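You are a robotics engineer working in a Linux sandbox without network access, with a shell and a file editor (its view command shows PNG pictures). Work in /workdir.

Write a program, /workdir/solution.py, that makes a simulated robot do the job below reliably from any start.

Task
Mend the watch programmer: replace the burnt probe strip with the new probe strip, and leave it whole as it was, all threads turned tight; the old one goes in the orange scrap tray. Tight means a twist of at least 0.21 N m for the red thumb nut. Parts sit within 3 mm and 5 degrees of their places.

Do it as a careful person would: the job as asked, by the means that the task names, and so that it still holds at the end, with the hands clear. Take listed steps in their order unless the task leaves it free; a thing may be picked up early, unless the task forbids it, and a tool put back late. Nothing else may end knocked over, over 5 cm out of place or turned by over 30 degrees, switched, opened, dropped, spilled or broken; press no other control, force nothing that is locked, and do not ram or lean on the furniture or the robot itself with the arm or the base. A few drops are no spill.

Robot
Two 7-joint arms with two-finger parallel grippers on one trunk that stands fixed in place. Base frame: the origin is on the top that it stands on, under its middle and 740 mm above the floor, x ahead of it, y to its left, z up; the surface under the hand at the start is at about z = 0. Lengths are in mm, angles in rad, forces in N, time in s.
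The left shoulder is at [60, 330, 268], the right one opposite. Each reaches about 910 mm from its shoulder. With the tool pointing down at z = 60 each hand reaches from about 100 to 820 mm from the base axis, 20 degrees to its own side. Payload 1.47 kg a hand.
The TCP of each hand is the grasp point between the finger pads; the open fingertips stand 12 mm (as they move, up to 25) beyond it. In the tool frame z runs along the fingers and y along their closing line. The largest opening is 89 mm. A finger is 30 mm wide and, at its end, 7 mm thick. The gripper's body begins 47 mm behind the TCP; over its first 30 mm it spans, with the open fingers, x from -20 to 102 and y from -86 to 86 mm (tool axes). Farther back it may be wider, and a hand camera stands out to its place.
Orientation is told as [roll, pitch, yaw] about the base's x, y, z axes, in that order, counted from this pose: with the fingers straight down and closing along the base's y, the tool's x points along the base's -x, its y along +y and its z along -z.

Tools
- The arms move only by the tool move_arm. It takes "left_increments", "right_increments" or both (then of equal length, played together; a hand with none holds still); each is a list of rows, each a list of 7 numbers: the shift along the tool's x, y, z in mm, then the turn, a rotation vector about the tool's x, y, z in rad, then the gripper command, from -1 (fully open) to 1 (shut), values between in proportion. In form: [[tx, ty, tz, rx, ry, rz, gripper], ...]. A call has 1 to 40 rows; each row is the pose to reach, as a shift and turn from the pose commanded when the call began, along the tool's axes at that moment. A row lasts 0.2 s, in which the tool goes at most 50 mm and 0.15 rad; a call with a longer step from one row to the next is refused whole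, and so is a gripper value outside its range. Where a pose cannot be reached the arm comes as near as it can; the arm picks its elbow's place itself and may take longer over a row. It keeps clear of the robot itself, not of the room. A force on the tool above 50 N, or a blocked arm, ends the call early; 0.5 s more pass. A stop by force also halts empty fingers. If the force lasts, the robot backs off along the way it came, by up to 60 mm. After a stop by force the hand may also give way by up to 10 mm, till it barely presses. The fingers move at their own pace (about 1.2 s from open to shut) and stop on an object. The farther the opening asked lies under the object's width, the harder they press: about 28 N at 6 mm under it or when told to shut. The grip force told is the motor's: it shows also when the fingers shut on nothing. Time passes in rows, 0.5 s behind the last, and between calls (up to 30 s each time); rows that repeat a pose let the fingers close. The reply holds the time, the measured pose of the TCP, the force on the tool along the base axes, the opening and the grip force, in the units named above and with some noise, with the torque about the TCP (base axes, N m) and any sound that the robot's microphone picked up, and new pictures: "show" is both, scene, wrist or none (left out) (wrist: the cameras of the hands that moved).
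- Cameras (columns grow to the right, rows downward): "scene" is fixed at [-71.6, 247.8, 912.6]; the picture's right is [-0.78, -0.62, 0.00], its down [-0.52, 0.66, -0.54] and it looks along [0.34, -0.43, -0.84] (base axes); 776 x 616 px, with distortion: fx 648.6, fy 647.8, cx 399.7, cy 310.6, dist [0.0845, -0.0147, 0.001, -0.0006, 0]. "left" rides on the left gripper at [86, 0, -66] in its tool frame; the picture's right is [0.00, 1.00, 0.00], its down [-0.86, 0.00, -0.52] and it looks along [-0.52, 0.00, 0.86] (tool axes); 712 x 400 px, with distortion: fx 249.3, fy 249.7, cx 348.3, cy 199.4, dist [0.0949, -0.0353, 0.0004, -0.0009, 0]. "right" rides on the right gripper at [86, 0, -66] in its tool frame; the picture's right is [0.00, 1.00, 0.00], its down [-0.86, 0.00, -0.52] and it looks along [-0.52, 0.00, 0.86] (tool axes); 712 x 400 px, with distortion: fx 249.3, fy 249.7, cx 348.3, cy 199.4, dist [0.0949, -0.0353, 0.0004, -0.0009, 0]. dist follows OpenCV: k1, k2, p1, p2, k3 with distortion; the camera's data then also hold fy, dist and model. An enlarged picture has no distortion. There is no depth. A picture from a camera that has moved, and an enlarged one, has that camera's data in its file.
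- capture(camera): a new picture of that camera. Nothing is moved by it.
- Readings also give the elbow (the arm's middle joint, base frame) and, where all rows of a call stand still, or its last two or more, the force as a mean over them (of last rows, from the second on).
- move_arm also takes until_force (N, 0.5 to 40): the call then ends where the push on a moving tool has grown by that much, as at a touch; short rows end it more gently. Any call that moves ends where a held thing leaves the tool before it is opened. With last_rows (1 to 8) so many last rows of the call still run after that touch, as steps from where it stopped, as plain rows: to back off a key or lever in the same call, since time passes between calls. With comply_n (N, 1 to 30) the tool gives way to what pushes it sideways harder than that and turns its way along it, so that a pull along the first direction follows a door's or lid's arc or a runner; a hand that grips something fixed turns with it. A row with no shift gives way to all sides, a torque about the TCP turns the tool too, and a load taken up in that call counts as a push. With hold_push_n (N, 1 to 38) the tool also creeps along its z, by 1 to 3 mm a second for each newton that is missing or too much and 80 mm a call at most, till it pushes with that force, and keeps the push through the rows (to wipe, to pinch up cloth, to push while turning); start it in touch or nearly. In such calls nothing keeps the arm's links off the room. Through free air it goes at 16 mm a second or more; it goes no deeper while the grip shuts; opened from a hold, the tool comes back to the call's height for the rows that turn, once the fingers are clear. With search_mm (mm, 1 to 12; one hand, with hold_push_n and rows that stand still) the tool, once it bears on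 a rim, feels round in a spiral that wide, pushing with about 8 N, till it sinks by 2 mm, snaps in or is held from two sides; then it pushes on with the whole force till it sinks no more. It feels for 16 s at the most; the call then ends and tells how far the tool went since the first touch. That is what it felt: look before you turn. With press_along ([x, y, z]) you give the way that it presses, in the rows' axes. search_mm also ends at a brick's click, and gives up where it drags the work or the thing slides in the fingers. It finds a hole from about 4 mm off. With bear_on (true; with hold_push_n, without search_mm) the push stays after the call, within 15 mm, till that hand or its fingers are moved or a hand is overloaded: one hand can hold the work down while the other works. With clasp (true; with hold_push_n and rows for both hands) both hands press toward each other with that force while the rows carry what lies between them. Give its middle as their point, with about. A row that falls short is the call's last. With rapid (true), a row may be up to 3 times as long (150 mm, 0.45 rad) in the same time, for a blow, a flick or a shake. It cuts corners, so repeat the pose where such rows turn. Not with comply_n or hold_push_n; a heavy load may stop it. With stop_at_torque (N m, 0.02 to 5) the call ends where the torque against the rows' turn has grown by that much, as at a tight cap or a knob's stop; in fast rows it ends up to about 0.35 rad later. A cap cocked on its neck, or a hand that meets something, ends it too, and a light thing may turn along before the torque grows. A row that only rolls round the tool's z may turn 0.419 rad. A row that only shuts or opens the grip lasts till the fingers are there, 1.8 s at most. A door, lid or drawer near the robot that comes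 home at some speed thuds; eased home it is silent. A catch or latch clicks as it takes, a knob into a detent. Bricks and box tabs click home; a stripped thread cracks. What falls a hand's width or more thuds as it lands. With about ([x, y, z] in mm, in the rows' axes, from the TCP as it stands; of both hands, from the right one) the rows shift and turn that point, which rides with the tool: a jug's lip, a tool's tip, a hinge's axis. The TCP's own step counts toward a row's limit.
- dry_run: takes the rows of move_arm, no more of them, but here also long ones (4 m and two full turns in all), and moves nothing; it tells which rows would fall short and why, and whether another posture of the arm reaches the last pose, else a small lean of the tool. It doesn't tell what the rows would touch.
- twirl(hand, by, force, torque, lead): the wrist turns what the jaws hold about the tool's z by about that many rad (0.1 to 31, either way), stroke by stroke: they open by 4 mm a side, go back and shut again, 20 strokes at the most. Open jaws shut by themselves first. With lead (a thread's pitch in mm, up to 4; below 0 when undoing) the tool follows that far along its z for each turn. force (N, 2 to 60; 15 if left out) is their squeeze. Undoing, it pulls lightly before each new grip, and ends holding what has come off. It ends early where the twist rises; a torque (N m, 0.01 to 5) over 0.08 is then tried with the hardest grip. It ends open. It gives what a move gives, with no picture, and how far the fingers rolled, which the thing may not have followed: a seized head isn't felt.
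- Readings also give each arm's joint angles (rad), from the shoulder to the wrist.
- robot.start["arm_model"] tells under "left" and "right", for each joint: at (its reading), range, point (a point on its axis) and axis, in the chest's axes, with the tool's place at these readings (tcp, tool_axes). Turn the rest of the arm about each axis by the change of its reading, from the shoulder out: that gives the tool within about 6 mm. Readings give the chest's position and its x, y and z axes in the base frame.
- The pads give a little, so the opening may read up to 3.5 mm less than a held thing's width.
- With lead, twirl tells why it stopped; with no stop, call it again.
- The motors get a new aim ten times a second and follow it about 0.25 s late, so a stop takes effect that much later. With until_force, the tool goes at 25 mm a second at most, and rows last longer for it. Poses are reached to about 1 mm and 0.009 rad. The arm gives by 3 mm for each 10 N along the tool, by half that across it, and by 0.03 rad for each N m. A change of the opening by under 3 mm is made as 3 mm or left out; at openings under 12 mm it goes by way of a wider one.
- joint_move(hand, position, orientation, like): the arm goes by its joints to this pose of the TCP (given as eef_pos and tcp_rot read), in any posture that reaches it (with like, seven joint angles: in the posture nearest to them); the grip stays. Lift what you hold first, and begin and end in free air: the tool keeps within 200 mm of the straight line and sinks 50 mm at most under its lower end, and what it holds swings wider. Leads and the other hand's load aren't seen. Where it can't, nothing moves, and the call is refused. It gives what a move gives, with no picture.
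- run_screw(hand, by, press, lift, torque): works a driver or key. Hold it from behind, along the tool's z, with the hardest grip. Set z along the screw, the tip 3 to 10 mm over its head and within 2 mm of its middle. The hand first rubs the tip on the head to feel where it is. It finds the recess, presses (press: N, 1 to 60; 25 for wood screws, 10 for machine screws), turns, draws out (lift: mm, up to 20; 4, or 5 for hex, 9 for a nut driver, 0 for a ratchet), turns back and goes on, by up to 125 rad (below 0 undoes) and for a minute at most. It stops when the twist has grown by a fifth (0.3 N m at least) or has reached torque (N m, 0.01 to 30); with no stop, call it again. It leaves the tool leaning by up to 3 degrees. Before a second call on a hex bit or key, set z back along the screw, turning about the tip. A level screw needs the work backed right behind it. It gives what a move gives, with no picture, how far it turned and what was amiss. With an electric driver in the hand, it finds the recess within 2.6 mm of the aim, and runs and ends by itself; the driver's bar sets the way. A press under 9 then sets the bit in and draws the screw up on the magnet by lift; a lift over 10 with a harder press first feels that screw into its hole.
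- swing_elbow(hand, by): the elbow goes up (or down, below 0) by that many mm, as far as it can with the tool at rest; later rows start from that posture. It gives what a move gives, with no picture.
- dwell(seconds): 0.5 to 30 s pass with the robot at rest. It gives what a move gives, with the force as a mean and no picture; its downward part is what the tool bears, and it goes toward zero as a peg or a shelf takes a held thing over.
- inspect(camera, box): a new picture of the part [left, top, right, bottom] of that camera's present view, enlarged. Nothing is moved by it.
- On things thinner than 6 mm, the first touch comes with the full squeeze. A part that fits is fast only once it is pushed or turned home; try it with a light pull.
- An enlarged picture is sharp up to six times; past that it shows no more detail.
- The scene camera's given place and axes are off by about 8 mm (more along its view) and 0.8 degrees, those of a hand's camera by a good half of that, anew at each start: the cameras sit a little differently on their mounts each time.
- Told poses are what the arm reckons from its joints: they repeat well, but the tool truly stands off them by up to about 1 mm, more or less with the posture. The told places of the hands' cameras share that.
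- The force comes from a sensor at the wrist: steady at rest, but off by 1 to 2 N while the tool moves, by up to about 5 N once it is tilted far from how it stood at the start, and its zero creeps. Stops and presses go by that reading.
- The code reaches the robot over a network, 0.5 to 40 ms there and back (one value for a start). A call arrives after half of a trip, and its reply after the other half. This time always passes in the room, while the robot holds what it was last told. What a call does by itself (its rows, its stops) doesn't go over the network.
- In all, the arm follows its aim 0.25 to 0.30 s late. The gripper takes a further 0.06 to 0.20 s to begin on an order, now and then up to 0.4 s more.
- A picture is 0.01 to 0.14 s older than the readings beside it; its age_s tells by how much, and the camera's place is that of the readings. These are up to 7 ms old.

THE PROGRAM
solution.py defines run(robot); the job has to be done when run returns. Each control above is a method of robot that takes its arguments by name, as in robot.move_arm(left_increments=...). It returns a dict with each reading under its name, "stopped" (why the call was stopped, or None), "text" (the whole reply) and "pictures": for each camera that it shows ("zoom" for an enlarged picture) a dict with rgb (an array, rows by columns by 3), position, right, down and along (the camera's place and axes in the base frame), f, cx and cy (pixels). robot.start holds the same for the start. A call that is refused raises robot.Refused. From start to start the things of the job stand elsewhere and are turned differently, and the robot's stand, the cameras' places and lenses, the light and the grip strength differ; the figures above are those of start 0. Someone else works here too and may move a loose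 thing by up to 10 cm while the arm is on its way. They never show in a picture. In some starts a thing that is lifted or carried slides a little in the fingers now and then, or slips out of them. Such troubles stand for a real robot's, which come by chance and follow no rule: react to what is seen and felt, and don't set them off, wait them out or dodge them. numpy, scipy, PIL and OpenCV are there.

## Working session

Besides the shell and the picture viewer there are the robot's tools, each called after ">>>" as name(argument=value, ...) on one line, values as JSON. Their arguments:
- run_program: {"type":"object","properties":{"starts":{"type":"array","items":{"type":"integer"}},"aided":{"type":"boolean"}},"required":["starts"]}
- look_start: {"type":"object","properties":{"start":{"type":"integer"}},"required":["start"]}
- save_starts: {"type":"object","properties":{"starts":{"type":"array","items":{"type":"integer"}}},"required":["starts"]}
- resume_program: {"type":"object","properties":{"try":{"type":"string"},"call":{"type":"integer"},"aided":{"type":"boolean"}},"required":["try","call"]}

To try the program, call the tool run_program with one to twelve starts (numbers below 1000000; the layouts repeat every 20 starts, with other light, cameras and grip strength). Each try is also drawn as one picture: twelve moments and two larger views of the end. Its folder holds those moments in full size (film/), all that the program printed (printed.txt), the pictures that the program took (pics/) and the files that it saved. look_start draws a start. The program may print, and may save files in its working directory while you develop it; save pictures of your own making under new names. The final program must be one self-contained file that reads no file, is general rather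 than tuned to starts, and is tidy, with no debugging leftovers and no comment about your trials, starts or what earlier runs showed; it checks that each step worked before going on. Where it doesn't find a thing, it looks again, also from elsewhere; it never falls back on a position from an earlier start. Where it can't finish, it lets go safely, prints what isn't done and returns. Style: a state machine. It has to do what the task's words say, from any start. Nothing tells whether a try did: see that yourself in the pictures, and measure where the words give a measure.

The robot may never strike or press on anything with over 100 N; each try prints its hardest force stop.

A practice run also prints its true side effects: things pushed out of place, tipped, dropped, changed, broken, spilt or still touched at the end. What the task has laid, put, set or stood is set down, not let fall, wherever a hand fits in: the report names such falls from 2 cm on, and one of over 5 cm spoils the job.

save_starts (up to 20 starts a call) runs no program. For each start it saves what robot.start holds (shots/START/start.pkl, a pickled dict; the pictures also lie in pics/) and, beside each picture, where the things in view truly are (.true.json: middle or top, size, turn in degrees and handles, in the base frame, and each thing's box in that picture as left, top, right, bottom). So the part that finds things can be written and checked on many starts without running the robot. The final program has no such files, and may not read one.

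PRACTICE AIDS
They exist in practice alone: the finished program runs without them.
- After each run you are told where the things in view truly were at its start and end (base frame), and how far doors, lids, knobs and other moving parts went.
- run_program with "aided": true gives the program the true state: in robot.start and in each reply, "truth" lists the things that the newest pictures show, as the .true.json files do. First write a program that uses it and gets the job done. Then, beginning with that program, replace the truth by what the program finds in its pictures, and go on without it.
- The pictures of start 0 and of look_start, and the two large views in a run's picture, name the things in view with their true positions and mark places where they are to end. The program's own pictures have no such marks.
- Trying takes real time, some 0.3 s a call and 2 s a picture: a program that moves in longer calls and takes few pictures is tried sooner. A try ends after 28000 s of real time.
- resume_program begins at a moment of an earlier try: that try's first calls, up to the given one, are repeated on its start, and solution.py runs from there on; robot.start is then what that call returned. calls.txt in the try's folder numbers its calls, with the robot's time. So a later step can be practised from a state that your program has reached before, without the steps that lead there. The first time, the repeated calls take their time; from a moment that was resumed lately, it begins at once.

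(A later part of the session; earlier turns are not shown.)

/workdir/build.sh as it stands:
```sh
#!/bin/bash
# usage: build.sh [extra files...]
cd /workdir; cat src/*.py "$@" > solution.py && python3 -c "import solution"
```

```bash
cd /workdir && sed -n 431,850p src/70_job.py
```

```text
        if place is Place.SEAT or np.abs(off.mean(0)).max() < 5:
            place = Place.SEAT
            print("   off", off.round(1).tolist())
            is_in = not part.lean and max(abs(off[:, 0].mean()), *np.abs(off[:, 1])) < 3 and off[:, 2].max() < 4
        elif place is Place.TRAY and self.steps[0].place is Place.TRAY:
            is_in = np.all(np.abs(apply(inverse(room.tray), feet)) < (120, 50, 25))
        else:
            is_in = is_flat and not part.lean
        part.pose, part.place = levelled(pose, floor) if is_flat else pose, place if is_in else None

    def sight(self):
        """Look at the part from above the planned grip."""
        arm, part = self.arm, self.part
        guess = self.pose_for(arm)
        self.travel(self.hover(guess @ inverse(self.held)))
        if self.is_askew():
            return State.PICK_UP
        pose = self.locate([arm.look()], guess, 130 * (self.room.place_under(guess) is not Place.SEAT))
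        if pose is None:
            raise Setback(f"the {part.name} isn't where it was")
        if self.on_stud(pose):
            pose = frame(pose[:3, 3], guess[:3, :3])
        self.note(pose)
        return State.NEXT if apart(pose, guess) > 12 or abs(wrap(heading(pose) - heading(guess))) > 0.2 else State.GRASP

    # ------------------------------------------------------------ taking it

    def approach(self):
        """Bring the open fingers to just above the part. Gives the tool's pose for the grip."""
        arm, tool = self.arm, self.part.pose @ inverse(self.held)
        arm.try_out([raised(tool, 30), tool])
        arm.opening = self.part.opening
        arm.glide(tool @ shift(z=-45))
        arm.settle(tool @ shift(z=-22))
        return tool

    def pick_up(self):
        """Take a part that lies askew. A small one that has tipped over is turned toward upright on its way."""
        arm, part, tool = self.arm, self.part, self.approach()
        arm.glide(tool, step=3.5, until_force=6)
        if arm.pose[2, 3] > tool[2, 3] + 7:
            raise Setback(f"the fingers meet something beside the {part.name}")
        arm.grip(NEARLY_SHUT)
        if not NEARLY_SHUT + 3 < arm.width < part.kind.size[1] + 10:
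            raise Setback(f"the fingers don't have the {part.name}")
        self.held, self.clarity, self.holding = inverse(arm.pose) @ part.pose, 0.0, True
        if part.kind.is_small and part.lean and tool[2, 0] < -0.1:
            self.held = inverse(pitched(min(part.lean + PITCH_RANGE[0], PITCH_RANGE[1])))
            if not self.choose_anew(Place.TABLE):
                raise Setback(f"there is no room to right the {part.name}")
        return State.LIFT

    def drag(self):
        """Draw a part that the fingers don't get round into the open."""
        ways = [(*self.room.drags(arm, self.part), arm) for arm in self.arms]
        cost, start, end, self.arm = min(ways, key=lambda way: way[0])
        if np.isinf(cost):
            raise Setback(f"no hand gets at the {self.part.name}")
        arm = self.arm
        self.travel(raised(start, 50))
        arm.grip(0)
        arm.sink(start[2, 3] - 12, step=2, force=3)
        arm.aim = arm.pose
        arm.follow(line(arm.aim, at_height(end, arm.aim[2, 3]), step=3), hold_push_n=6, until_force=20)
        arm.aim = arm.pose
        arm.glide(raised(arm.aim, 60))
        arm.grip(self.part.opening)
        return State.FIND

    def turn_over(self):
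        """Hand a long part that has tipped over to the other arm, which takes it from its top."""
        giver, taker, part = self.arm, self.room.other(self.arm), self.part
        body, back = self.held @ part.kind.lie(part.lean), shift(z=-STAND_OFF)
        grip = body @ shift(z=part.kind.grip_height) @ spin(x=np.pi, z=0) @ spin(z=np.pi * (body[0, 0] > 0))
        grip[0, 3] = -HANDS_APART
        offer = self.room.meeting(giver, grip)
        self.travel(offer @ back)
        taker.opening = part.kind.size[1] + 30
        self.steer(taker, offer @ grip @ back)
        giver.settle(offer)
        try:
            taker.settle(giver.pose @ grip @ shift(z=-50))
            if taker.glide(giver.pose @ grip, step=4, until_force=7):
                raise Setback(f"the {taker.side} fingers meet the {part.name}")
            taker.grip(part.kind.squeeze)
            if not part.kind.is_between(taker.width):
                raise Setback(f"the {taker.side} fingers don't get the {part.name}")
            self.arm, self.held, part.lean = taker, inverse(grip) @ body, 0.0
        finally:
            free = self.room.other(self.arm)
            free.grip(part.kind.size[1] + 30)
            free.glide(free.aim @ back, step=25)
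        self.park(giver)
        if not self.choose_anew(Place.TABLE):
            raise Setback(f"there is no room to lay the {part.name} down")
        return State.CARRY

    def grasp(self):
        arm, part, kind, tool = self.arm, self.part, self.part.kind, self.approach()
        pose = self.locate([arm.look()], part.pose)
        if pose is None or apart(pose, part.pose) > 4:
            raise Setback(f"the {part.name} is no longer under the hand")
        if arm.glide(tool, step=3.5, until_force=7) and arm.pose[2, 3] > tool[2, 3] + 2:
            raise Setback(f"the fingers meet something beside the {part.name}")
        arm.grip(kind.squeeze)
        if not kind.is_between(arm.width):
            raise Setback(f"the fingers don't have the {part.name}")
        if self.on_stud(part.pose) and self.sense() == DO_UP:
            return State.TIGHTEN
        self.learn_hold()
        if self.on_stud(part.pose):
            return State.UNSCREW
        self.holding, part.place = True, None
        return State.LIFT

    def learn_hold(self):
        """See how the part sits in the fingers while it still rests, as its height and pitch are known then."""
        arm, kind = self.arm, self.part.kind
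        views, guess = [arm.look()], self.held.copy()
        guess[[0, 2], 3] = (inverse(arm.pose) @ self.part.pose)[[0, 2], 3]
        pose, _ = fit(kind, arm.pose @ guess, views, (0, 0, 0, 0, 0, 0) if kind is not NUT else (3, 3, 0, 0, 0, 0),
                      (0.05, 1, 0, 0, 0, 0.01) if kind is not NUT else (1.5, 1.5, 0, 0, 0, 0.1))
        seen, self.clarity = refine(kind.shape, pose, views, IN_HAND if kind is not NUT else NUT_IN_HAND)
        print("   seen %.2f" % self.clarity, (inverse(pose) @ seen)[:3, 3])
        if kind is NUT:
            pose[:3, :3] = seen[:3, :3] = (arm.pose @ guess)[:3, :3]
        self.held, self.seen = inverse(arm.pose) @ pose, inverse(arm.pose) @ seen

    def wrench(self, nut):
        return Wrench(self.arm, nut, self.part.seat[2, 3], self.stroke_window(self.arm)[0])

    def unscrew(self):
        self.part.place, self.part.twist = None, 0.0
        self.wrench(self.part.pose).run_off()
        self.holding = True
        return State.LIFT

    def lift(self):
        """Draw the part straight up, clear of what it stands in."""
        arm, part = self.arm, self.part
        foot = arm.pose @ self.held
        clear = {Place.SEAT: part.seat[2, 3] + part.kind.entry + 6, Place.TRAY: 40, Place.TABLE: 12}
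        rise = max(clear[self.room.place_under(foot)] - apply(foot, part.kind.ends)[:, 2].min(), 3)
        if arm.glide(raised(arm.aim, rise), step=5, until_force=15):
            part.pose, self.holding = arm.pose @ self.held, False
            raise Setback(f"the {part.name} sticks")
        self.check_hold()
        return State.TURN_OVER if part.needs_turning_over and not self.setbacks > SETBACKS_A_STEP else State.CARRY

    def check_hold(self):
        """See whether the part has slid in the fingers."""
        arm, kind = self.arm, self.part.kind
        if arm.width < arm.opening + 3:
            raise Slipped(f"the {self.part.name} has left the fingers")
        if not self.clarity:
            return
        views, guess = [arm.look()], arm.pose @ self.seen
        if kind is NUT:
            pose, share = fit(kind, guess, views, (4.5, 4.5, 0, 0, 0, 0), NUT_IN_HAND)
            pose[:3, :3] = guess[:3, :3]
        else:
            pose, share = refine(kind.shape, guess, views, IN_HAND)
            for swing in (0, 0.16, -0.16, 0.32, -0.32, 0.48, -0.48):
                if share < 0.9 * self.clarity:
                    slid, more = fit(kind, guess @ spin(y=swing), views, (9, 0, 6, 0, 0.08, 0), IN_HAND)
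                    pose, share = (slid, more) if more > share + 0.05 else (pose, share)
        print("   share %.2f of %.2f" % (share, self.clarity))
        if share < 0.7 * self.clarity:
            self.clarity = 0
            raise Setback(f"the {self.part.name} isn't seen in the fingers as it was")
        seen = inverse(arm.pose) @ pose
        self.seen, self.held = seen, seen @ inverse(self.seen) @ self.held
        if self.target is Place.SEAT and tilt(spin(x=np.pi) @ self.held) > 0.12:
            raise Setback(f"the {self.part.name} has swung in the fingers")

    # ------------------------------------------------------------ bringing it and setting it down

    def carry(self):
        """Bring the part over its goal."""
        self.bring()
        if self.target is Place.TRAY and not self.is_over_tray():
            self.aim_at_tray()
            self.bring()
        return State.ENTER if self.target is Place.SEAT else State.LOWER

    def bring(self):
        height = self.part.kind.entry + 12 if self.target is Place.SEAT else CARRY_FLOOR
        height = TRAY_BOX[1][2] + MARGIN if self.target is Place.TRAY else height
        self.travel(raised(self.goal, height) @ inverse(self.held))
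        self.check_hold()

    def held_view(self):
        view = self.arm.look()
        view.blinds.append((self.arm.pose @ self.held @ self.part.kind.lie(self.part.lean), *self.part.kind.box))
        return view

    def is_over_tray(self):
        """Whether the tray's rim shows all round the part in the hand."""
        _, share = self.fit_tray(self.room.tray, self.held_view())
        print("   over tray %.2f" % share)
        return share > 0.5

    @staticmethod
    def fit_tray(guess, view):
        shape = tray_shape()
        guess = vote(shape, guess, [view], (12, 12, 0, 0, 0, 0.08), pitch=3)
        return refine(shape, guess, [view], (5, 5, 1, 0, 0, 0.05), (3, 2, 1.5, 1))

    def find_tray(self, views):
        """See where the tray stands now. Tells whether it was seen."""
        room = self.room
        score, spot = TRAY_BLOT.find(views, Chart.around(room.tray, 300))
        if score > 0.45:
            pose, share = self.fit_tray(spot, views[0])
            room.tray = levelled(pose if share > 0.5 else spot, 0)
            print("   tray", round(score, 2), round(share, 2), room.tray[:2, 3], heading(room.tray))
        return score > 0.45

    def aim_at_tray(self):
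        """Look for the tray from beside its place, where the strip in the hand doesn't hide it."""
        tool = raised(self.goal @ inverse(self.held), 130)
        sides = [tool @ shift(45, y) @ spin(z=roll) for roll in (0, 0.6, -0.6) for y in (-120, 120)]
        while (pose := self.easiest(sides)) is not None:
            sides = [side for side in sides if side is not pose]
            self.travel(pose)
            if self.find_tray([self.held_view()]) or self.find_tray([each.look() for each in self.parked] + [self.scene()]):
                if self.choose_anew(Place.TRAY) or self.choose_anew(Place.TABLE):
                    return
                break
        raise Setback("the hand doesn't get over the tray")

    def enter(self):
        """Feel the part onto the ends of its studs or between its brackets."""
        arm, kind = self.arm, self.part.kind
        if kind is NUT:
            return self.enter_nut()
        height, inside = kind.entry, max(kind.entry - 9, 2)
        for probe in PROBES[self.setbacks % 2]:
            goal = self.goal @ shift(*probe)
            tool = goal @ inverse(self.held)
            arm.settle(raised(tool, height + 4))
            arm.sink(tool[2, 3] + inside - 3, step=1.0, force=3)
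            print("   probe", probe, (arm.pose - tool)[:3, 3].round(1), arm.force, arm.torque)
            height = arm.pose[2, 3] - tool[2, 3]
            if height < inside:
                self.goal = goal
                return State.CENTRE if kind.entry > STUD_NECK else State.LOWER
            arm.glide(raised(arm.aim, 5), rest=1)
            self.check_hold()
        raise Setback(f"the {self.part.name} doesn't go in")

    def centre(self):
        """The studs are thicker below their ends, so feel out the middle of the play before going down."""
        arm = self.arm
        level, neck = arm.aim[2, 3], (self.goal @ inverse(self.held))[2, 3] + self.part.kind.entry - STUD_NECK
        for _ in range(5):
            middle = arm.feel_play(at_height(arm.aim, level), reach=3.2)
            print("   centre", (inverse(self.goal) @ middle @ self.held)[:2, 3], wrap(heading(middle @ self.held) - heading(self.goal)) * 1000)
            arm.settle(middle)
            self.goal = at_height(middle @ self.held, self.goal[2, 3])
            arm.sink(neck - 7, step=1.0, force=3)
            print("   neck", round(arm.pose[2, 3] - neck, 1))
            if arm.pose[2, 3] < neck - 4.5:
                return State.LOWER
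        raise Setback(f"the {self.part.name} doesn't go down its studs")

    def enter_nut(self):
        arm, tool = self.arm, self.goal @ inverse(self.held)
        arm.settle(raised(tool, NUT.entry + 3))
        if not arm.glide(raised(tool, THREAD_LENGTH - 4), step=1.0, until_force=3):
            raise Setback(f"the {self.part.name} misses its stud")
        touch = arm.pose[2, 3] - tool[2, 3]
        if touch > THREAD_LENGTH + 1.5:
            arm.feel_in(push=5, reach=5)
        height = arm.pose[2, 3] - tool[2, 3]
        print("   nut", round(touch, 1), round(height, 1), (arm.pose - tool)[:2, 3], arm.force)
        if height > max(THREAD_LENGTH + 3, touch - 4.5):
            raise Setback(f"the {self.part.name} doesn't go onto its stud")
        return State.SCREW

    def lower(self):
        """Feel the part down till it rests."""
        arm, tool = self.arm, self.goal @ inverse(self.held)
        if self.target is not Place.SEAT:
            arm.glide(raised(tool, arm.aim[2, 3] - tool[2, 3]))
        arm.sink(tool[2, 3] + 8, step=4, force=5)
        arm.sink(tool[2, 3] - 7, step=1.0, force=3)
        print("   down", (arm.pose - tool)[:3, 3].round(1), arm.force, arm.torque)
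        if arm.pose[2, 3] > tool[2, 3] + 10:
            if self.target is Place.TABLE:
                self.room.taken.append((None, (self.goal, *self.part.kind.box, 0)))
            raise Setback(f"the {self.part.name} stops short of its place")
        if self.target is Place.SEAT:
            self.check_hold()
            print("   ends", apply(inverse(self.goal) @ arm.pose @ self.held, self.part.kind.ends)[:, 2])
        return State.RELEASE

    def screw(self):
        """Start the nut on its thread and run it down."""
        wrench = self.wrench(self.arm.pose @ self.held)
        wrench.catch()
        self.part.pose, self.holding = self.goal, False
        wrench.run_on()
        return State.RELEASE

    def tighten(self):
        step, nut = self.steps[0], self.part
        wrench = self.wrench(nut.pose)
        wrench.seat()
        if step.twist > SEATED:
            twist = wrench.tighten(step.twist)
            print(f"The {nut.name} stands {twist:.2f} N m.")
            if twist < 0.75 * step.twist:
                raise Setback(f"the {nut.name} doesn't get tight")
        if step.slack:
            wrench.regrip(UNDO)
            wrench.turn(UNDO * step.slack, step=0.1)
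        nut.twist = step.twist
        return State.RELEASE

    def release(self):
        arm = self.arm
        self.part.pose, self.holding = self.goal, False
        arm.grip(self.part.opening)
        clear, above = raised(arm.aim, 25), self.hover(arm.aim)
        with contextlib.suppress(OutOfReach):
            arm.follow(line(arm.aim, clear, 12) + line(clear, above) + [above])
        return State.VERIFY if self.clarity else State.FIND

    def verify(self):
        """See that the part lies where it was meant to."""
        part = self.part
        views = self.look_twice() if self.target is Place.SEAT else [self.arm.look()]
        if self.target is Place.TRAY:
            self.find_tray(views)
        pose = self.locate(views, part.pose)
        if pose is not None:
            self.note(pose)
        if pose is None or part.place is not self.target:
            raise Setback(f"the {part.name} isn't seen {self.target.value}")
        return State.NEXT

    # ------------------------------------------------------------ after a setback

    def recover(self):
        """Try again with the part in hand, or set it down; with an empty hand, get clear and look for it."""
        arm, given_up = self.arm, self.setbacks > SETBACKS_A_STEP
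        if self.part is None:
            return State.WITHDRAW if self.setbacks > 2 else State.SURVEY
        if self.holding and self.setbacks <= SETBACKS_A_STEP + 2:
            self.choose_anew(Place.TABLE)
            return State.LIFT
        if self.holding:
            self.holding = False
            arm.sink(self.part.kind.grip_height - 7, step=2, force=4)
        if arm not in self.parked:
            arm.grip(self.part.opening)
            arm.glide(at_height(arm.aim, max(arm.aim[2, 3], 220)), rest=1)
        return State.WITHDRAW if given_up else State.FIND

    def survey_near(self, centre):
        """Views of a place from all round, by the arm that suits it."""
        last = self.arm
        self.arm = min(self.arms, key=lambda arm: abs(apart(centre, arm.base) - 330) + 60 * (arm is not last))
        return self.views_round(centre, np.array(ALL_ROUND) + 0.15 * (self.setbacks - 1))

    def examine(self, centre, first=True):
        """Look at a place from all round. Tells whether the part is near there, and notes how it lies."""
        part, room, views = self.part, self.room, self.survey_near(centre)
        if len(views) < 2:
            return False
        kind, volume = part.kind, room.volume(centre, views, part)
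        ways = list(seek_small(kind, volume) if kind.is_small else seek_long(kind, volume, self.seat_for(self.arm)))
        for each in sorted(ways, key=lambda way: -way[0])[:3]: print("   way", round(each[0]), room.likelihood(part.kind, *each[1:]), each[1][:3, 3], round(np.degrees(heading(each[1]))), round(tilt(each[1]), 2), round(each[2], 1))
        if not ways:
            return False
        _, stance, part.lean = max(ways, key=lambda way: way[0] * room.likelihood(kind, *way[1:]))
        self.note(stance if part.lean else facing_like(stance, part.pose))
        self.lost = [each for each in self.lost if each is not part]
        return self.examine(stance, first=False) if first and apart(stance, centre) > 80 else True

    def find(self):
        """Look for the part round where it was last. A fallen plate may have strewn its modules over the table."""
        if self.part.kind is BARE_PLATE:
            self.room.map_table(self.overview(LOOKOUTS[0]))
        return State.NEXT if self.examine(self.part.pose) else State.SEARCH

    def search(self):
        """Look for the part all over the table, and then closely at the likeliest places."""
        part, room = self.part, self.room
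        spots = [part.kind.blot.find([view], room.chart, blinds=room.blinds(part))
                 for view in self.overview(LOOKOUTS[self.setbacks % len(LOOKOUTS)])]
        places = [pose for score, pose in sorted(spots, key=lambda spot: -spot[0]) if score > 0.25] + [room.device, room.tray]
        for k, place in enumerate(places):
            if all(apart(place, other) > 80 for other in places[:k]) and self.examine(place):
                return State.NEXT
        raise Setback(f"the {part.name} is nowhere to be seen")

    # ------------------------------------------------------------ the end

    def inspect(self):
        """A last look at the whole programmer."""
        views = self.views_round(self.room.device, (-0.7, 0.7))
        _, share = refine(whole_shape(), self.device_for[self.arm], views, (1, 1, 1, 0, 0, 0.005))
        print("   whole", share)
        print("The programmer is whole again." if share > 0.5 else "The programmer doesn't look as it did.")
        return State.WITHDRAW

    def withdraw(self):
        for step in self.steps:
            print(f"Not done: {step}.")
        for arm in sorted(self.arms, key=lambda each: each is not self.arm):
            self.park(arm)
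        return State.END


def run(robot):
    Job(robot).run()
```

```bash
cd /workdir && ./build.sh dev/debug.py && cat dev/dr.sh dev/sm.sh && cat dev/peek.py dev/tseek.py
```

```text
#!/bin/bash
# drop summary
for d in /workdir/runs/$1_start${2:-*}; do echo "== $(basename $d)"; grep -E "Setback|MOVED|Traceback|Error|SUMMARY|left the tool|passed its limit" $d/log.txt | grep -v "let go" | sed 's/SUMMARY //; s/Setback in /! /; s/thumb nut/nut/g; s/probe //g; s/\. / /g; s/\.\]/]/g; s/\.0\b//g; s/  */ /g' | cut -c1-105 | uniq -c | sed 's/^ *1 //' | head -${3:-24}; done
#!/bin/bash
# summary of runs: dev/sm.sh 027
for d in /workdir/runs/$1_start*; do echo "== $(basename $d)"; grep -E "Setback|MOVED|sound|Traceback|Error|SUMMARY|left the tool|passed its limit|doesn't look" $d/log.txt | cut -c1-${2:-130} | head -${3:-14}; done
"""Offline access to a run: job states, pictures, overlays."""
import glob, io, json, pickle, sys, types
for _f in sorted(glob.glob('/workdir/src/*.py')): exec(open(_f).read())
np.set_printoptions(precision=2,suppress=True,linewidth=180)
def loadpic(path):
    p=json.load(open(path.replace('.png','.json'))); p['rgb']=cv2.imread(path)[...,::-1].copy(); return p
def overlay(view,items,sc=1):
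    im=cv2.resize(view.rgb.astype('u1')[...,::-1],None,fx=sc,fy=sc,interpolation=cv2.INTER_CUBIC)
    for shape,pose in items:
        s=Scan(view,shape,pose,1)
        if s.count:
            for u in s.origin: cv2.circle(im,tuple(np.rint(((u+.5)*sc-.5)*16).astype(int)),16,(0,255,255),-1,cv2.LINE_AA,4)
    return im
def tile(ims,cols,out='/workdir/m0.png'):
    h=max(i.shape[0] for i in ims); w=max(i.shape[1] for i in ims)
    W=np.zeros((h*((len(ims)+cols-1)//cols),w*cols,3),'u1')
    for k,i in enumerate(ims): W[k//cols*h:k//cols*h+i.shape[0],k%cols*w:k%cols*w+i.shape[1]]=i
    cv2.imwrite(out,W)
def ortho(view,pose,xr,yr,z,res):
    X,Y=np.meshgrid(np.arange(xr[0],xr[1],res),np.arange(yr[1],yr[0],-res))
    return view.sample(view.rgb,view.project(apply(pose,np.dstack([X,Y,X*0+z])))).astype('u1')[...,::-1].copy()
def states(run): return pickle.load(open(f'/workdir/runs/{run}/states.pkl','rb'))
def job_at(run,n):
    st=states(run); n=max(k for k in st if k<=n)
    class U(pickle.Unpickler):
        def persistent_load(s,k): return None if k=='R' else eval(k,globals())
        def find_class(s,m,name): return globals()[name] if name in globals() and not m.startswith('numpy') else super().find_class(m,name)
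    return U(io.BytesIO(st[n])).load()[0]
def view_of(run,name,job,width=None):
    side=name.split('_')[1]
    arm=[a for a in job.arms if a.side==side]
    v=View(loadpic(f'/workdir/runs/{run}/pics/{name}.png'), arm[0].camera if arm else job.scene_camera)
    if arm:
        axes=np.column_stack([(0,1,0),(-.857,0,-.516),(-.516,0,.857)])
        v.tool=v.told@inverse(frame((86,0,-66),turn(rotvec(axes))))
        if width:
            a=types.SimpleNamespace(width=width,pose=v.tool); v.blinds=Arm.fingers(a)
    return v
def picmap(run):
    calls=[l.split() for l in open(f'/workdir/runs/{run}/calls.txt')]
    caps=[int(c[0]) for c in calls if c[-1]=='capture']
    fs=[f.split('/')[-1][:-4] for f in sorted(glob.glob(f'/workdir/runs/{run}/pics/*.png'),key=lambda f:int(f.split('/')[-1].split('_')[0])) if '/000_' not in f]
    assert len(caps)==len(fs),(len(caps),len(fs))
    return dict(zip(caps,fs))
def held_view(run,c,m):
    job=job_at(run,c); arm=job.arm
    v=View(loadpic(f'/workdir/runs/{run}/pics/{m[c]}.png'),arm.camera,arm.fingers()); return job,v
import re
def state_list(run): return [(int(a),b) for a,b in re.findall(r'^\[(\d+) \d+s\] (\w+)',open(f'/workdir/runs/{run}/log.txt').read(),re.M)]
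"""Offline test of seek_long on the FIND states of runs: python3 dev/tseek.py RUNGLOB... """
exec(open('/workdir/dev/peek.py').read())
import time, os
def cases(pattern):
    for d in sorted(glob.glob(f'/workdir/runs/{pattern}')):
        run=os.path.basename(d); log=open(d+'/log.txt').read()
        for mt in re.finditer(r'^\[(\d+) \d+s\] FIND.*?\n(.*?)(?=^\[\d+ \d+s\]|\Z)',log,re.M|re.S):
            t=re.search(r"SUMMARY exam .*\(\[(.*?)\], (\d+)\)|SUMMARY fell .*'centre': \[(.*?)\].*'tilt': (\d+)",mt.group(2))
            if t: yield run,int(mt.group(1)),np.array(eval(t.group(1) or t.group(3))),int(t.group(2) or t.group(4))
def load(run,n):
    m=picmap(run); job=job_at(run,n); nxt=min([c for c,s in state_list(run) if c>n]+[10**6])
    names=[m[c] for c in sorted(m) if n<c<=nxt][:4]
    views=[view_of(run,f,job,[a for a in job.arms if a.side in f][0].width) for f in names]
    if not names: return job,[]
    job.arm=[a for a in job.arms if a.side in names[0]][0]
    return job,views
def test(run,n,true,ttilt,show=0):
    job=job_at(run,n)
    if job.part.kind is NUT: return
    job,views=load(run,n); part=job.part; room=job.room
    t=time.time()
    if len(views)<2: return
    volume=room.volume(part.pose,views,part)
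    ways=sorted(seek_long(part.kind,volume,job.seat_for(job.arm)),key=lambda w:-w[0]*room.likelihood(part.kind,*w[1:]))
    def desc(w):
        c=apply(w[1]@part.kind.lie(w[2]),(0,0,6 if part.kind is PLATE else part.kind.size[2]/2))
        return c,'ev %4.0f x%.2f lean %4.1f tilt %.2f err %s'%(w[0],room.likelihood(part.kind,*w[1:]),w[2],tilt(w[1]),(c-true).round())
    ok=bool(ways) and np.linalg.norm(desc(ways[0])[0]-true)<7 and abs(np.degrees(tilt(ways[0][1]@part.kind.lie(ways[0][2])))-ttilt)<25
    print('OK ' if ok else 'BAD',run,n,part.name[:9],true.round(),ttilt,'%.0fs'%(time.time()-t),'|',' | '.join(desc(w)[1] for w in ways[:2 if ok else 3]),flush=True)
    return [overlay(v,[(part.kind.shape,ways[0][1]@part.kind.lie(ways[0][2]))] if ways else []) for v in views]
def job(c): test(*c)
if __name__=='__main__':
    cs=[]; seen=set()
    for a in sys.argv[1:]:
        for c in cases(a):
            key=(c[0],tuple(c[2]))
            if key not in seen and job_at(c[0],c[1]).part.kind is not NUT: seen.add(key); cs.append(c)
    import multiprocessing as mp
    cv2.setNumThreads(1)
    with mp.Pool(2) as p: p.map(job,cs,1)
```

>>> run_program(starts=[20,21,22,23,24,25,26,27,28,29,30,31], aided=true)

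```text
start 20: the program ran to its end; ended at 77 s after 38 calls; force stops 0; side effects: none; picture: runs/036_start20/film.png
truly, at the start (base frame, mm): new probe strip middle [305.0, 151.0, 10.0], turned -171.0 degrees; nest plate middle [230.0, -105.0, 53.0], turned -90.0 degrees; clamp bar middle [230.0, -105.0, 75.0], turned -90.0 degrees; blue watch module middle [230.0, -30.0, 60.0], turned -90.0 degrees; blue watch module middle [230.0, -80.0, 60.0], turned -90.0 degrees; blue watch module middle [230.0, -130.0, 60.0], turned -90.0 degrees; blue watch module middle [230.0, -180.0, 60.0], turned -90.0 degrees; red thumb nut middle [230.0, 10.0, 93.0], turned -90.0 degrees; red thumb nut middle [230.0, -220.0, 93.0], turned -90.0 degrees; orange scrap tray top [280.0, -425.0, 4.0], turned -90.0 degrees; leaflet middle [497.0, -151.0, 133.0], turned -93.0 degrees; orange scrap tray middle [280.0, -425.0, 17.0], turned -90.0 degrees
truly, at the end (base frame, mm): new probe strip middle [305.0, 151.0, 10.0], turned -171.0 degrees; nest plate middle [230.0, -105.0, 53.0], turned -90.0 degrees; clamp bar middle [230.0, -105.0, 75.0], turned -90.0 degrees; blue watch module middle [230.0, -30.0, 60.0], turned -90.0 degrees; blue watch module middle [230.0, -80.0, 60.0], turned -90.0 degrees; blue watch module middle [230.0, -130.0, 60.0], turned -90.0 degrees; blue watch module middle [230.0, -180.0, 60.0], turned -90.0 degrees; red thumb nut middle [230.0, 10.0, 93.0], turned -90.0 degrees; red thumb nut middle [230.0, -220.0, 93.0], turned -90.0 degrees; orange scrap tray top [280.0, -425.0, 4.0], turned -90.0 degrees; leaflet middle [497.0, -151.0, 133.0], turned -93.0 degrees; orange scrap tray middle [280.0, -425.0, 17.0], turned -90.0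 degrees
AttributeError: 'Kind' object has no attribute 'opening'

start 21: the program ran to its end; ended at 82 s after 41 calls; force stops 0; side effects: none; picture: runs/036_start21/film.png
truly, at the start (base frame, mm): new probe strip middle [269.0, 228.0, 10.0], turned -36.0 degrees; nest plate middle [280.0, -55.0, 53.0], turned -90.0 degrees; clamp bar middle [280.0, -55.0, 75.0], turned -90.0 degrees; blue watch module middle [280.0, 20.0, 60.0], turned -90.0 degrees; blue watch module middle [280.0, -30.0, 60.0], turned -90.0 degrees; blue watch module middle [280.0, -80.0, 60.0], turned -90.0 degrees; blue watch module middle [280.0, -130.0, 60.0], turned -90.0 degrees; red thumb nut middle [280.0, 60.0, 93.0], turned -90.0 degrees; red thumb nut middle [280.0, -170.0, 93.0], turned -90.0 degrees; orange scrap tray top [330.0, -375.0, 4.0], turned -90.0 degrees; leaflet middle [545.0, 24.0, 133.0], turned -88.0 degrees; orange scrap tray middle [330.0, -375.0, 17.0], turned -90.0 degrees
truly, at the end (base frame, mm): new probe strip middle [269.0, 228.0, 10.0], turned -36.0 degrees; nest plate middle [280.0, -55.0, 53.0], turned -90.0 degrees; clamp bar middle [280.0, -55.0, 75.0], turned -90.0 degrees; blue watch module middle [280.0, 20.0, 60.0], turned -90.0 degrees; blue watch module middle [280.0, -30.0, 60.0], turned -90.0 degrees; blue watch module middle [280.0, -80.0, 60.0], turned -90.0 degrees; blue watch module middle [280.0, -130.0, 60.0], turned -90.0 degrees; red thumb nut middle [280.0, 60.0, 93.0], turned -90.0 degrees; red thumb nut middle [280.0, -170.0, 93.0], turned -90.0 degrees; orange scrap tray top [330.0, -375.0, 4.0], turned -90.0 degrees; leaflet middle [545.0, 24.0, 133.0], turned -88.0 degrees; orange scrap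 tray middle [330.0, -375.0, 17.0], turned -90.0 degrees
AttributeError: 'Kind' object has no attribute 'opening'

start 22: the program ran to its end; ended at 81 s after 40 calls; force stops 0; side effects: none; picture: runs/036_start22/film.png
truly, at the start (base frame, mm): new probe strip middle [201.0, 242.0, 10.0], turned 169.0 degrees; nest plate middle [380.0, 95.0, 53.0], turned -90.0 degrees; clamp bar middle [380.0, 95.0, 75.0], turned -90.0 degrees; blue watch module middle [380.0, 170.0, 60.0], turned -90.0 degrees; blue watch module middle [380.0, 120.0, 60.0], turned -90.0 degrees; blue watch module middle [380.0, 70.0, 60.0], turned -90.0 degrees; blue watch module middle [380.0, 20.0, 60.0], turned -90.0 degrees; red thumb nut middle [380.0, 210.0, 93.0], turned -90.0 degrees; red thumb nut middle [380.0, -20.0, 93.0], turned -90.0 degrees; orange scrap tray top [430.0, -225.0, 4.0], turned -90.0 degrees; leaflet middle [609.0, 223.0, 133.0], turned -90.0 degrees; orange scrap tray middle [430.0, -225.0, 17.0], turned -90.0 degrees
truly, at the end (base frame, mm): new probe strip middle [201.0, 242.0, 10.0], turned 169.0 degrees; nest plate middle [380.0, 95.0, 53.0], turned -90.0 degrees; clamp bar middle [380.0, 95.0, 75.0], turned -90.0 degrees; blue watch module middle [380.0, 170.0, 60.0], turned -90.0 degrees; blue watch module middle [380.0, 120.0, 60.0], turned -90.0 degrees; blue watch module middle [380.0, 70.0, 60.0], turned -90.0 degrees; blue watch module middle [380.0, 20.0, 60.0], turned -90.0 degrees; red thumb nut middle [380.0, 210.0, 93.0], turned -90.0 degrees; red thumb nut middle [380.0, -20.0, 93.0], turned -90.0 degrees; orange scrap tray top [430.0, -225.0, 4.0], turned -90.0 degrees; leaflet middle [609.0, 223.0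, 133.0], turned -90.0 degrees; orange scrap tray middle [430.0, -225.0, 17.0], turned -90.0 degrees
AttributeError: 'Kind' object has no attribute 'opening'

start 23: the program ran to its end; ended at 77 s after 39 calls; force stops 0; side effects: none; picture: runs/036_start23/film.png
truly, at the start (base frame, mm): new probe strip middle [171.0, 140.0, 10.0], turned 3.0 degrees; nest plate middle [230.0, -205.0, 53.0], turned -90.0 degrees; clamp bar middle [230.0, -205.0, 75.0], turned -90.0 degrees; blue watch module middle [230.0, -130.0, 60.0], turned -90.0 degrees; blue watch module middle [230.0, -180.0, 60.0], turned -90.0 degrees; blue watch module middle [230.0, -230.0, 60.0], turned -90.0 degrees; blue watch module middle [230.0, -280.0, 60.0], turned -90.0 degrees; red thumb nut middle [230.0, -90.0, 93.0], turned -90.0 degrees; red thumb nut middle [230.0, -320.0, 93.0], turned -90.0 degrees; orange scrap tray top [280.0, -525.0, 4.0], turned -90.0 degrees; leaflet middle [475.0, -125.0, 133.0], turned -94.0 degrees; orange scrap tray middle [280.0, -525.0, 17.0], turned -90.0 degrees
truly, at the end (base frame, mm): new probe strip middle [171.0, 140.0, 10.0], turned 3.0 degrees; nest plate middle [230.0, -205.0, 53.0], turned -90.0 degrees; clamp bar middle [230.0, -205.0, 75.0], turned -90.0 degrees; blue watch module middle [230.0, -130.0, 60.0], turned -90.0 degrees; blue watch module middle [230.0, -180.0, 60.0], turned -90.0 degrees; blue watch module middle [230.0, -230.0, 60.0], turned -90.0 degrees; blue watch module middle [230.0, -280.0, 60.0], turned -90.0 degrees; red thumb nut middle [230.0, -90.0, 93.0], turned -90.0 degrees; red thumb nut middle [230.0, -320.0, 93.0], turned -90.0 degrees; leaflet middle [475.0, -125.0, 133.0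], turned -94.0 degrees; orange scrap tray middle [280.0, -525.0, 17.0], turned -90.0 degrees
AttributeError: 'Kind' object has no attribute 'opening'

start 24: the program ran to its end; ended at 82 s after 41 calls; force stops 0; side effects: none; picture: runs/036_start24/film.png
truly, at the start (base frame, mm): new probe strip middle [254.0, 382.0, 10.0], turned -178.0 degrees; nest plate middle [230.0, -55.0, 53.0], turned -90.0 degrees; clamp bar middle [230.0, -55.0, 75.0], turned -90.0 degrees; blue watch module middle [230.0, 20.0, 60.0], turned -90.0 degrees; blue watch module middle [230.0, -30.0, 60.0], turned -90.0 degrees; blue watch module middle [230.0, -80.0, 60.0], turned -90.0 degrees; blue watch module middle [230.0, -130.0, 60.0], turned -90.0 degrees; red thumb nut middle [230.0, 60.0, 93.0], turned -90.0 degrees; red thumb nut middle [230.0, -170.0, 93.0], turned -90.0 degrees; orange scrap tray top [280.0, -375.0, 4.0], turned -90.0 degrees; leaflet middle [446.0, 8.0, 133.0], turned -96.0 degrees; orange scrap tray middle [280.0, -375.0, 17.0], turned -90.0 degrees
truly, at the end (base frame, mm): new probe strip middle [254.0, 382.0, 10.0], turned -178.0 degrees; nest plate middle [230.0, -55.0, 53.0], turned -90.0 degrees; clamp bar middle [230.0, -55.0, 75.0], turned -90.0 degrees; blue watch module middle [230.0, 20.0, 60.0], turned -90.0 degrees; blue watch module middle [230.0, -30.0, 60.0], turned -90.0 degrees; blue watch module middle [230.0, -80.0, 60.0], turned -90.0 degrees; blue watch module middle [230.0, -130.0, 60.0], turned -90.0 degrees; red thumb nut middle [230.0, 60.0, 93.0], turned -90.0 degrees; red thumb nut middle [230.0, -170.0, 93.0], turned -90.0 degrees; leaflet middle [446.0, 8.0, 133.0], turned -96.0 degrees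; orange scrap tray middle [280.0, -375.0, 17.0], turned -90.0 degrees
AttributeError: 'Kind' object has no attribute 'opening'

start 25: the program ran to its end; ended at 82 s after 41 calls; force stops 0; side effects: none; picture: runs/036_start25/film.png
truly, at the start (base frame, mm): new probe strip middle [269.0, 280.0, 10.0], turned 133.0 degrees; nest plate middle [280.0, -5.0, 53.0], turned -90.0 degrees; clamp bar middle [280.0, -5.0, 75.0], turned -90.0 degrees; blue watch module middle [280.0, 70.0, 60.0], turned -90.0 degrees; blue watch module middle [280.0, 20.0, 60.0], turned -90.0 degrees; blue watch module middle [280.0, -30.0, 60.0], turned -90.0 degrees; blue watch module middle [280.0, -80.0, 60.0], turned -90.0 degrees; red thumb nut middle [280.0, 110.0, 93.0], turned -90.0 degrees; red thumb nut middle [280.0, -120.0, 93.0], turned -90.0 degrees; orange scrap tray top [330.0, -325.0, 4.0], turned -90.0 degrees; orange scrap tray middle [330.0, -325.0, 17.0], turned -90.0 degrees; leaflet middle [528.0, -48.0, 133.0], turned -92.0 degrees
truly, at the end (base frame, mm): new probe strip middle [269.0, 280.0, 10.0], turned 133.0 degrees; nest plate middle [280.0, -5.0, 53.0], turned -90.0 degrees; clamp bar middle [280.0, -5.0, 75.0], turned -90.0 degrees; blue watch module middle [280.0, 70.0, 60.0], turned -90.0 degrees; blue watch module middle [280.0, 20.0, 60.0], turned -90.0 degrees; blue watch module middle [280.0, -30.0, 60.0], turned -90.0 degrees; blue watch module middle [280.0, -80.0, 60.0], turned -90.0 degrees; red thumb nut middle [280.0, 110.0, 93.0], turned -90.0 degrees; red thumb nut middle [280.0, -120.0, 93.0], turned -90.0 degrees; leaflet middle [528.0, -48.0, 133.0], turned -92.0 degrees; orange scrap tray middle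 [330.0, -325.0, 17.0], turned -90.0 degrees
AttributeError: 'Kind' object has no attribute 'opening'

start 26: the program ran to its end; ended at 80 s after 39 calls; force stops 0; side effects: none; picture: runs/036_start26/film.png
truly, at the start (base frame, mm): new probe strip middle [276.0, 245.0, 10.0], turned -86.0 degrees; nest plate middle [230.0, -55.0, 53.0], turned -90.0 degrees; clamp bar middle [230.0, -55.0, 75.0], turned -90.0 degrees; blue watch module middle [230.0, 20.0, 60.0], turned -90.0 degrees; blue watch module middle [230.0, -30.0, 60.0], turned -90.0 degrees; blue watch module middle [230.0, -80.0, 60.0], turned -90.0 degrees; blue watch module middle [230.0, -130.0, 60.0], turned -90.0 degrees; red thumb nut middle [230.0, 60.0, 93.0], turned -90.0 degrees; red thumb nut middle [230.0, -170.0, 93.0], turned -90.0 degrees; orange scrap tray top [280.0, -375.0, 4.0], turned -90.0 degrees; leaflet middle [509.0, 66.0, 133.0], turned -92.0 degrees; orange scrap tray middle [280.0, -375.0, 17.0], turned -90.0 degrees
truly, at the end (base frame, mm): new probe strip middle [276.0, 245.0, 10.0], turned -86.0 degrees; nest plate middle [230.0, -55.0, 53.0], turned -90.0 degrees; clamp bar middle [230.0, -55.0, 75.0], turned -90.0 degrees; blue watch module middle [230.0, 20.0, 60.0], turned -90.0 degrees; blue watch module middle [230.0, -30.0, 60.0], turned -90.0 degrees; blue watch module middle [230.0, -80.0, 60.0], turned -90.0 degrees; blue watch module middle [230.0, -130.0, 60.0], turned -90.0 degrees; red thumb nut middle [230.0, 60.0, 93.0], turned -90.0 degrees; red thumb nut middle [230.0, -170.0, 93.0], turned -90.0 degrees; orange scrap tray middle [280.0, -375.0, 17.0], turned -90.0 degrees; leaflet middle [509.0, 66.0, 133.0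], turned -92.0 degrees
AttributeError: 'Kind' object has no attribute 'opening'

start 27: the program ran to its end; ended at 79 s after 39 calls; force stops 0; side effects: none; picture: runs/036_start27/film.png
truly, at the start (base frame, mm): new probe strip middle [285.0, 62.0, 10.0], turned 160.0 degrees; nest plate middle [280.0, -155.0, 53.0], turned -90.0 degrees; clamp bar middle [280.0, -155.0, 75.0], turned -90.0 degrees; blue watch module middle [280.0, -80.0, 60.0], turned -90.0 degrees; blue watch module middle [280.0, -130.0, 60.0], turned -90.0 degrees; blue watch module middle [280.0, -180.0, 60.0], turned -90.0 degrees; blue watch module middle [280.0, -230.0, 60.0], turned -90.0 degrees; red thumb nut middle [280.0, -40.0, 93.0], turned -90.0 degrees; red thumb nut middle [280.0, -270.0, 93.0], turned -90.0 degrees; orange scrap tray top [330.0, -475.0, 4.0], turned -90.0 degrees; orange scrap tray middle [330.0, -475.0, 17.0], turned -90.0 degrees; leaflet middle [528.0, -226.0, 133.0], turned -96.0 degrees
truly, at the end (base frame, mm): new probe strip middle [285.0, 62.0, 10.0], turned 160.0 degrees; nest plate middle [280.0, -155.0, 53.0], turned -90.0 degrees; clamp bar middle [280.0, -155.0, 75.0], turned -90.0 degrees; blue watch module middle [280.0, -80.0, 60.0], turned -90.0 degrees; blue watch module middle [280.0, -130.0, 60.0], turned -90.0 degrees; blue watch module middle [280.0, -180.0, 60.0], turned -90.0 degrees; blue watch module middle [280.0, -230.0, 60.0], turned -90.0 degrees; red thumb nut middle [280.0, -40.0, 93.0], turned -90.0 degrees; red thumb nut middle [280.0, -270.0, 93.0], turned -90.0 degrees; leaflet middle [528.0, -226.0, 133.0], turned -96.0 degrees; orange scrap tray middle [330.0, -475.0, 17.0],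 turned -90.0 degrees
AttributeError: 'Kind' object has no attribute 'opening'

start 28: the program ran to its end; ended at 81 s after 40 calls; force stops 0; side effects: none; picture: runs/036_start28/film.png
truly, at the start (base frame, mm): new probe strip middle [286.0, 312.0, 10.0], turned -95.0 degrees; nest plate middle [280.0, -5.0, 53.0], turned -90.0 degrees; clamp bar middle [280.0, -5.0, 75.0], turned -90.0 degrees; blue watch module middle [280.0, 70.0, 60.0], turned -90.0 degrees; blue watch module middle [280.0, 20.0, 60.0], turned -90.0 degrees; blue watch module middle [280.0, -30.0, 60.0], turned -90.0 degrees; blue watch module middle [280.0, -80.0, 60.0], turned -90.0 degrees; red thumb nut middle [280.0, 110.0, 93.0], turned -90.0 degrees; red thumb nut middle [280.0, -120.0, 93.0], turned -90.0 degrees; orange scrap tray top [330.0, -325.0, 4.0], turned -90.0 degrees; leaflet middle [508.0, 64.0, 133.0], turned -101.0 degrees; orange scrap tray middle [330.0, -325.0, 17.0], turned -90.0 degrees
truly, at the end (base frame, mm): new probe strip middle [286.0, 312.0, 10.0], turned -95.0 degrees; nest plate middle [280.0, -5.0, 53.0], turned -90.0 degrees; clamp bar middle [280.0, -5.0, 75.0], turned -90.0 degrees; blue watch module middle [280.0, 70.0, 60.0], turned -90.0 degrees; blue watch module middle [280.0, 20.0, 60.0], turned -90.0 degrees; blue watch module middle [280.0, -30.0, 60.0], turned -90.0 degrees; blue watch module middle [280.0, -80.0, 60.0], turned -90.0 degrees; red thumb nut middle [280.0, 110.0, 93.0], turned -90.0 degrees; red thumb nut middle [280.0, -120.0, 93.0], turned -90.0 degrees; leaflet middle [508.0, 64.0, 133.0], turned -101.0 degrees; orange scrap tray middle [330.0, -325.0, 17.0], turned -90.0 degrees
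AttributeError: 'Kind' object has no attribute 'opening'

start 29: the program ran to its end; ended at 81 s after 40 calls; force stops 0; side effects: none; picture: runs/036_start29/film.png
truly, at the start (base frame, mm): new probe strip middle [321.0, 225.0, 10.0], turned 55.0 degrees; nest plate middle [280.0, -105.0, 53.0], turned -90.0 degrees; clamp bar middle [280.0, -105.0, 75.0], turned -90.0 degrees; blue watch module middle [280.0, -30.0, 60.0], turned -90.0 degrees; blue watch module middle [280.0, -80.0, 60.0], turned -90.0 degrees; blue watch module middle [280.0, -130.0, 60.0], turned -90.0 degrees; blue watch module middle [280.0, -180.0, 60.0], turned -90.0 degrees; red thumb nut middle [280.0, 10.0, 93.0], turned -90.0 degrees; red thumb nut middle [280.0, -220.0, 93.0], turned -90.0 degrees; orange scrap tray top [330.0, -425.0, 4.0], turned -90.0 degrees; leaflet middle [560.0, -92.0, 133.0], turned -89.0 degrees; orange scrap tray middle [330.0, -425.0, 17.0], turned -90.0 degrees
truly, at the end (base frame, mm): new probe strip middle [321.0, 225.0, 10.0], turned 55.0 degrees; nest plate middle [280.0, -105.0, 53.0], turned -90.0 degrees; clamp bar middle [280.0, -105.0, 75.0], turned -90.0 degrees; blue watch module middle [280.0, -30.0, 60.0], turned -90.0 degrees; blue watch module middle [280.0, -80.0, 60.0], turned -90.0 degrees; blue watch module middle [280.0, -130.0, 60.0], turned -90.0 degrees; blue watch module middle [280.0, -180.0, 60.0], turned -90.0 degrees; red thumb nut middle [280.0, 10.0, 93.0], turned -90.0 degrees; red thumb nut middle [280.0, -220.0, 93.0], turned -90.0 degrees; orange scrap tray top [330.0, -425.0, 4.0], turned -90.0 degrees; leaflet middle [560.0, -92.0, 133.0], turned -89.0 degrees; orange scrap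 tray middle [330.0, -425.0, 17.0], turned -90.0 degrees
AttributeError: 'Kind' object has no attribute 'opening'

start 30: the program ran to its end; ended at 82 s after 39 calls; force stops 0; side effects: none; picture: runs/036_start30/film.png
truly, at the start (base frame, mm): new probe strip middle [229.0, 327.0, 10.0], turned 146.0 degrees; nest plate middle [230.0, -55.0, 53.0], turned -90.0 degrees; clamp bar middle [230.0, -55.0, 75.0], turned -90.0 degrees; blue watch module middle [230.0, 20.0, 60.0], turned -90.0 degrees; blue watch module middle [230.0, -30.0, 60.0], turned -90.0 degrees; blue watch module middle [230.0, -80.0, 60.0], turned -90.0 degrees; blue watch module middle [230.0, -130.0, 60.0], turned -90.0 degrees; red thumb nut middle [230.0, 60.0, 93.0], turned -90.0 degrees; red thumb nut middle [230.0, -170.0, 93.0], turned -90.0 degrees; orange scrap tray top [280.0, -375.0, 4.0], turned -90.0 degrees; leaflet middle [497.0, -102.0, 133.0], turned -94.0 degrees; orange scrap tray middle [280.0, -375.0, 17.0], turned -90.0 degrees
truly, at the end (base frame, mm): new probe strip middle [229.0, 327.0, 10.0], turned 146.0 degrees; nest plate middle [230.0, -55.0, 53.0], turned -90.0 degrees; clamp bar middle [230.0, -55.0, 75.0], turned -90.0 degrees; blue watch module middle [230.0, 20.0, 60.0], turned -90.0 degrees; blue watch module middle [230.0, -30.0, 60.0], turned -90.0 degrees; blue watch module middle [230.0, -80.0, 60.0], turned -90.0 degrees; blue watch module middle [230.0, -130.0, 60.0], turned -90.0 degrees; red thumb nut middle [230.0, 60.0, 93.0], turned -90.0 degrees; red thumb nut middle [230.0, -170.0, 93.0], turned -90.0 degrees; leaflet middle [497.0, -102.0, 133.0], turned -94.0 degrees; orange scrap tray middle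 [280.0, -375.0, 17.0], turned -90.0 degrees
AttributeError: 'Kind' object has no attribute 'opening'

start 31: the program ran to its end; ended at 76 s after 39 calls; force stops 0; side effects: none; picture: runs/036_start31/film.png
truly, at the start (base frame, mm): new probe strip middle [191.0, 206.0, 10.0], turned 161.0 degrees; nest plate middle [308.0, -53.0, 53.0], turned -45.0 degrees; clamp bar middle [308.0, -53.0, 75.0], turned -45.0 degrees; blue watch module middle [255.0, 0.0, 60.0], turned -45.0 degrees; blue watch module middle [290.0, -35.0, 60.0], turned -45.0 degrees; blue watch module middle [325.0, -71.0, 60.0], turned -45.0 degrees; blue watch module middle [361.0, -106.0, 60.0], turned -45.0 degrees; red thumb nut middle [226.0, 28.0, 93.0], turned -45.0 degrees; red thumb nut middle [389.0, -134.0, 93.0], turned -45.0 degrees; orange scrap tray top [569.0, -244.0, 4.0], turned -45.0 degrees; leaflet middle [465.0, 181.0, 133.0], turned -45.0 degrees; orange scrap tray middle [569.0, -244.0, 17.0], turned -45.0 degrees
truly, at the end (base frame, mm): new probe strip middle [191.0, 206.0, 10.0], turned 161.0 degrees; nest plate middle [308.0, -53.0, 53.0], turned -45.0 degrees; clamp bar middle [308.0, -53.0, 75.0], turned -45.0 degrees; blue watch module middle [255.0, 0.0, 60.0], turned -45.0 degrees; blue watch module middle [290.0, -35.0, 60.0], turned -45.0 degrees; blue watch module middle [325.0, -71.0, 60.0], turned -45.0 degrees; blue watch module middle [361.0, -106.0, 60.0], turned -45.0 degrees; red thumb nut middle [226.0, 28.0, 93.0], turned -45.0 degrees; red thumb nut middle [389.0, -134.0, 93.0], turned -45.0 degrees; orange scrap tray top [569.0, -244.0, 4.0], turned -45.0 degrees; leaflet middle [465.0, 181.0, 133.0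], turned -45.0 degrees; orange scrap tray middle [569.0, -244.0, 17.0], turned -45.0 degrees
AttributeError: 'Kind' object has no attribute 'opening'
```

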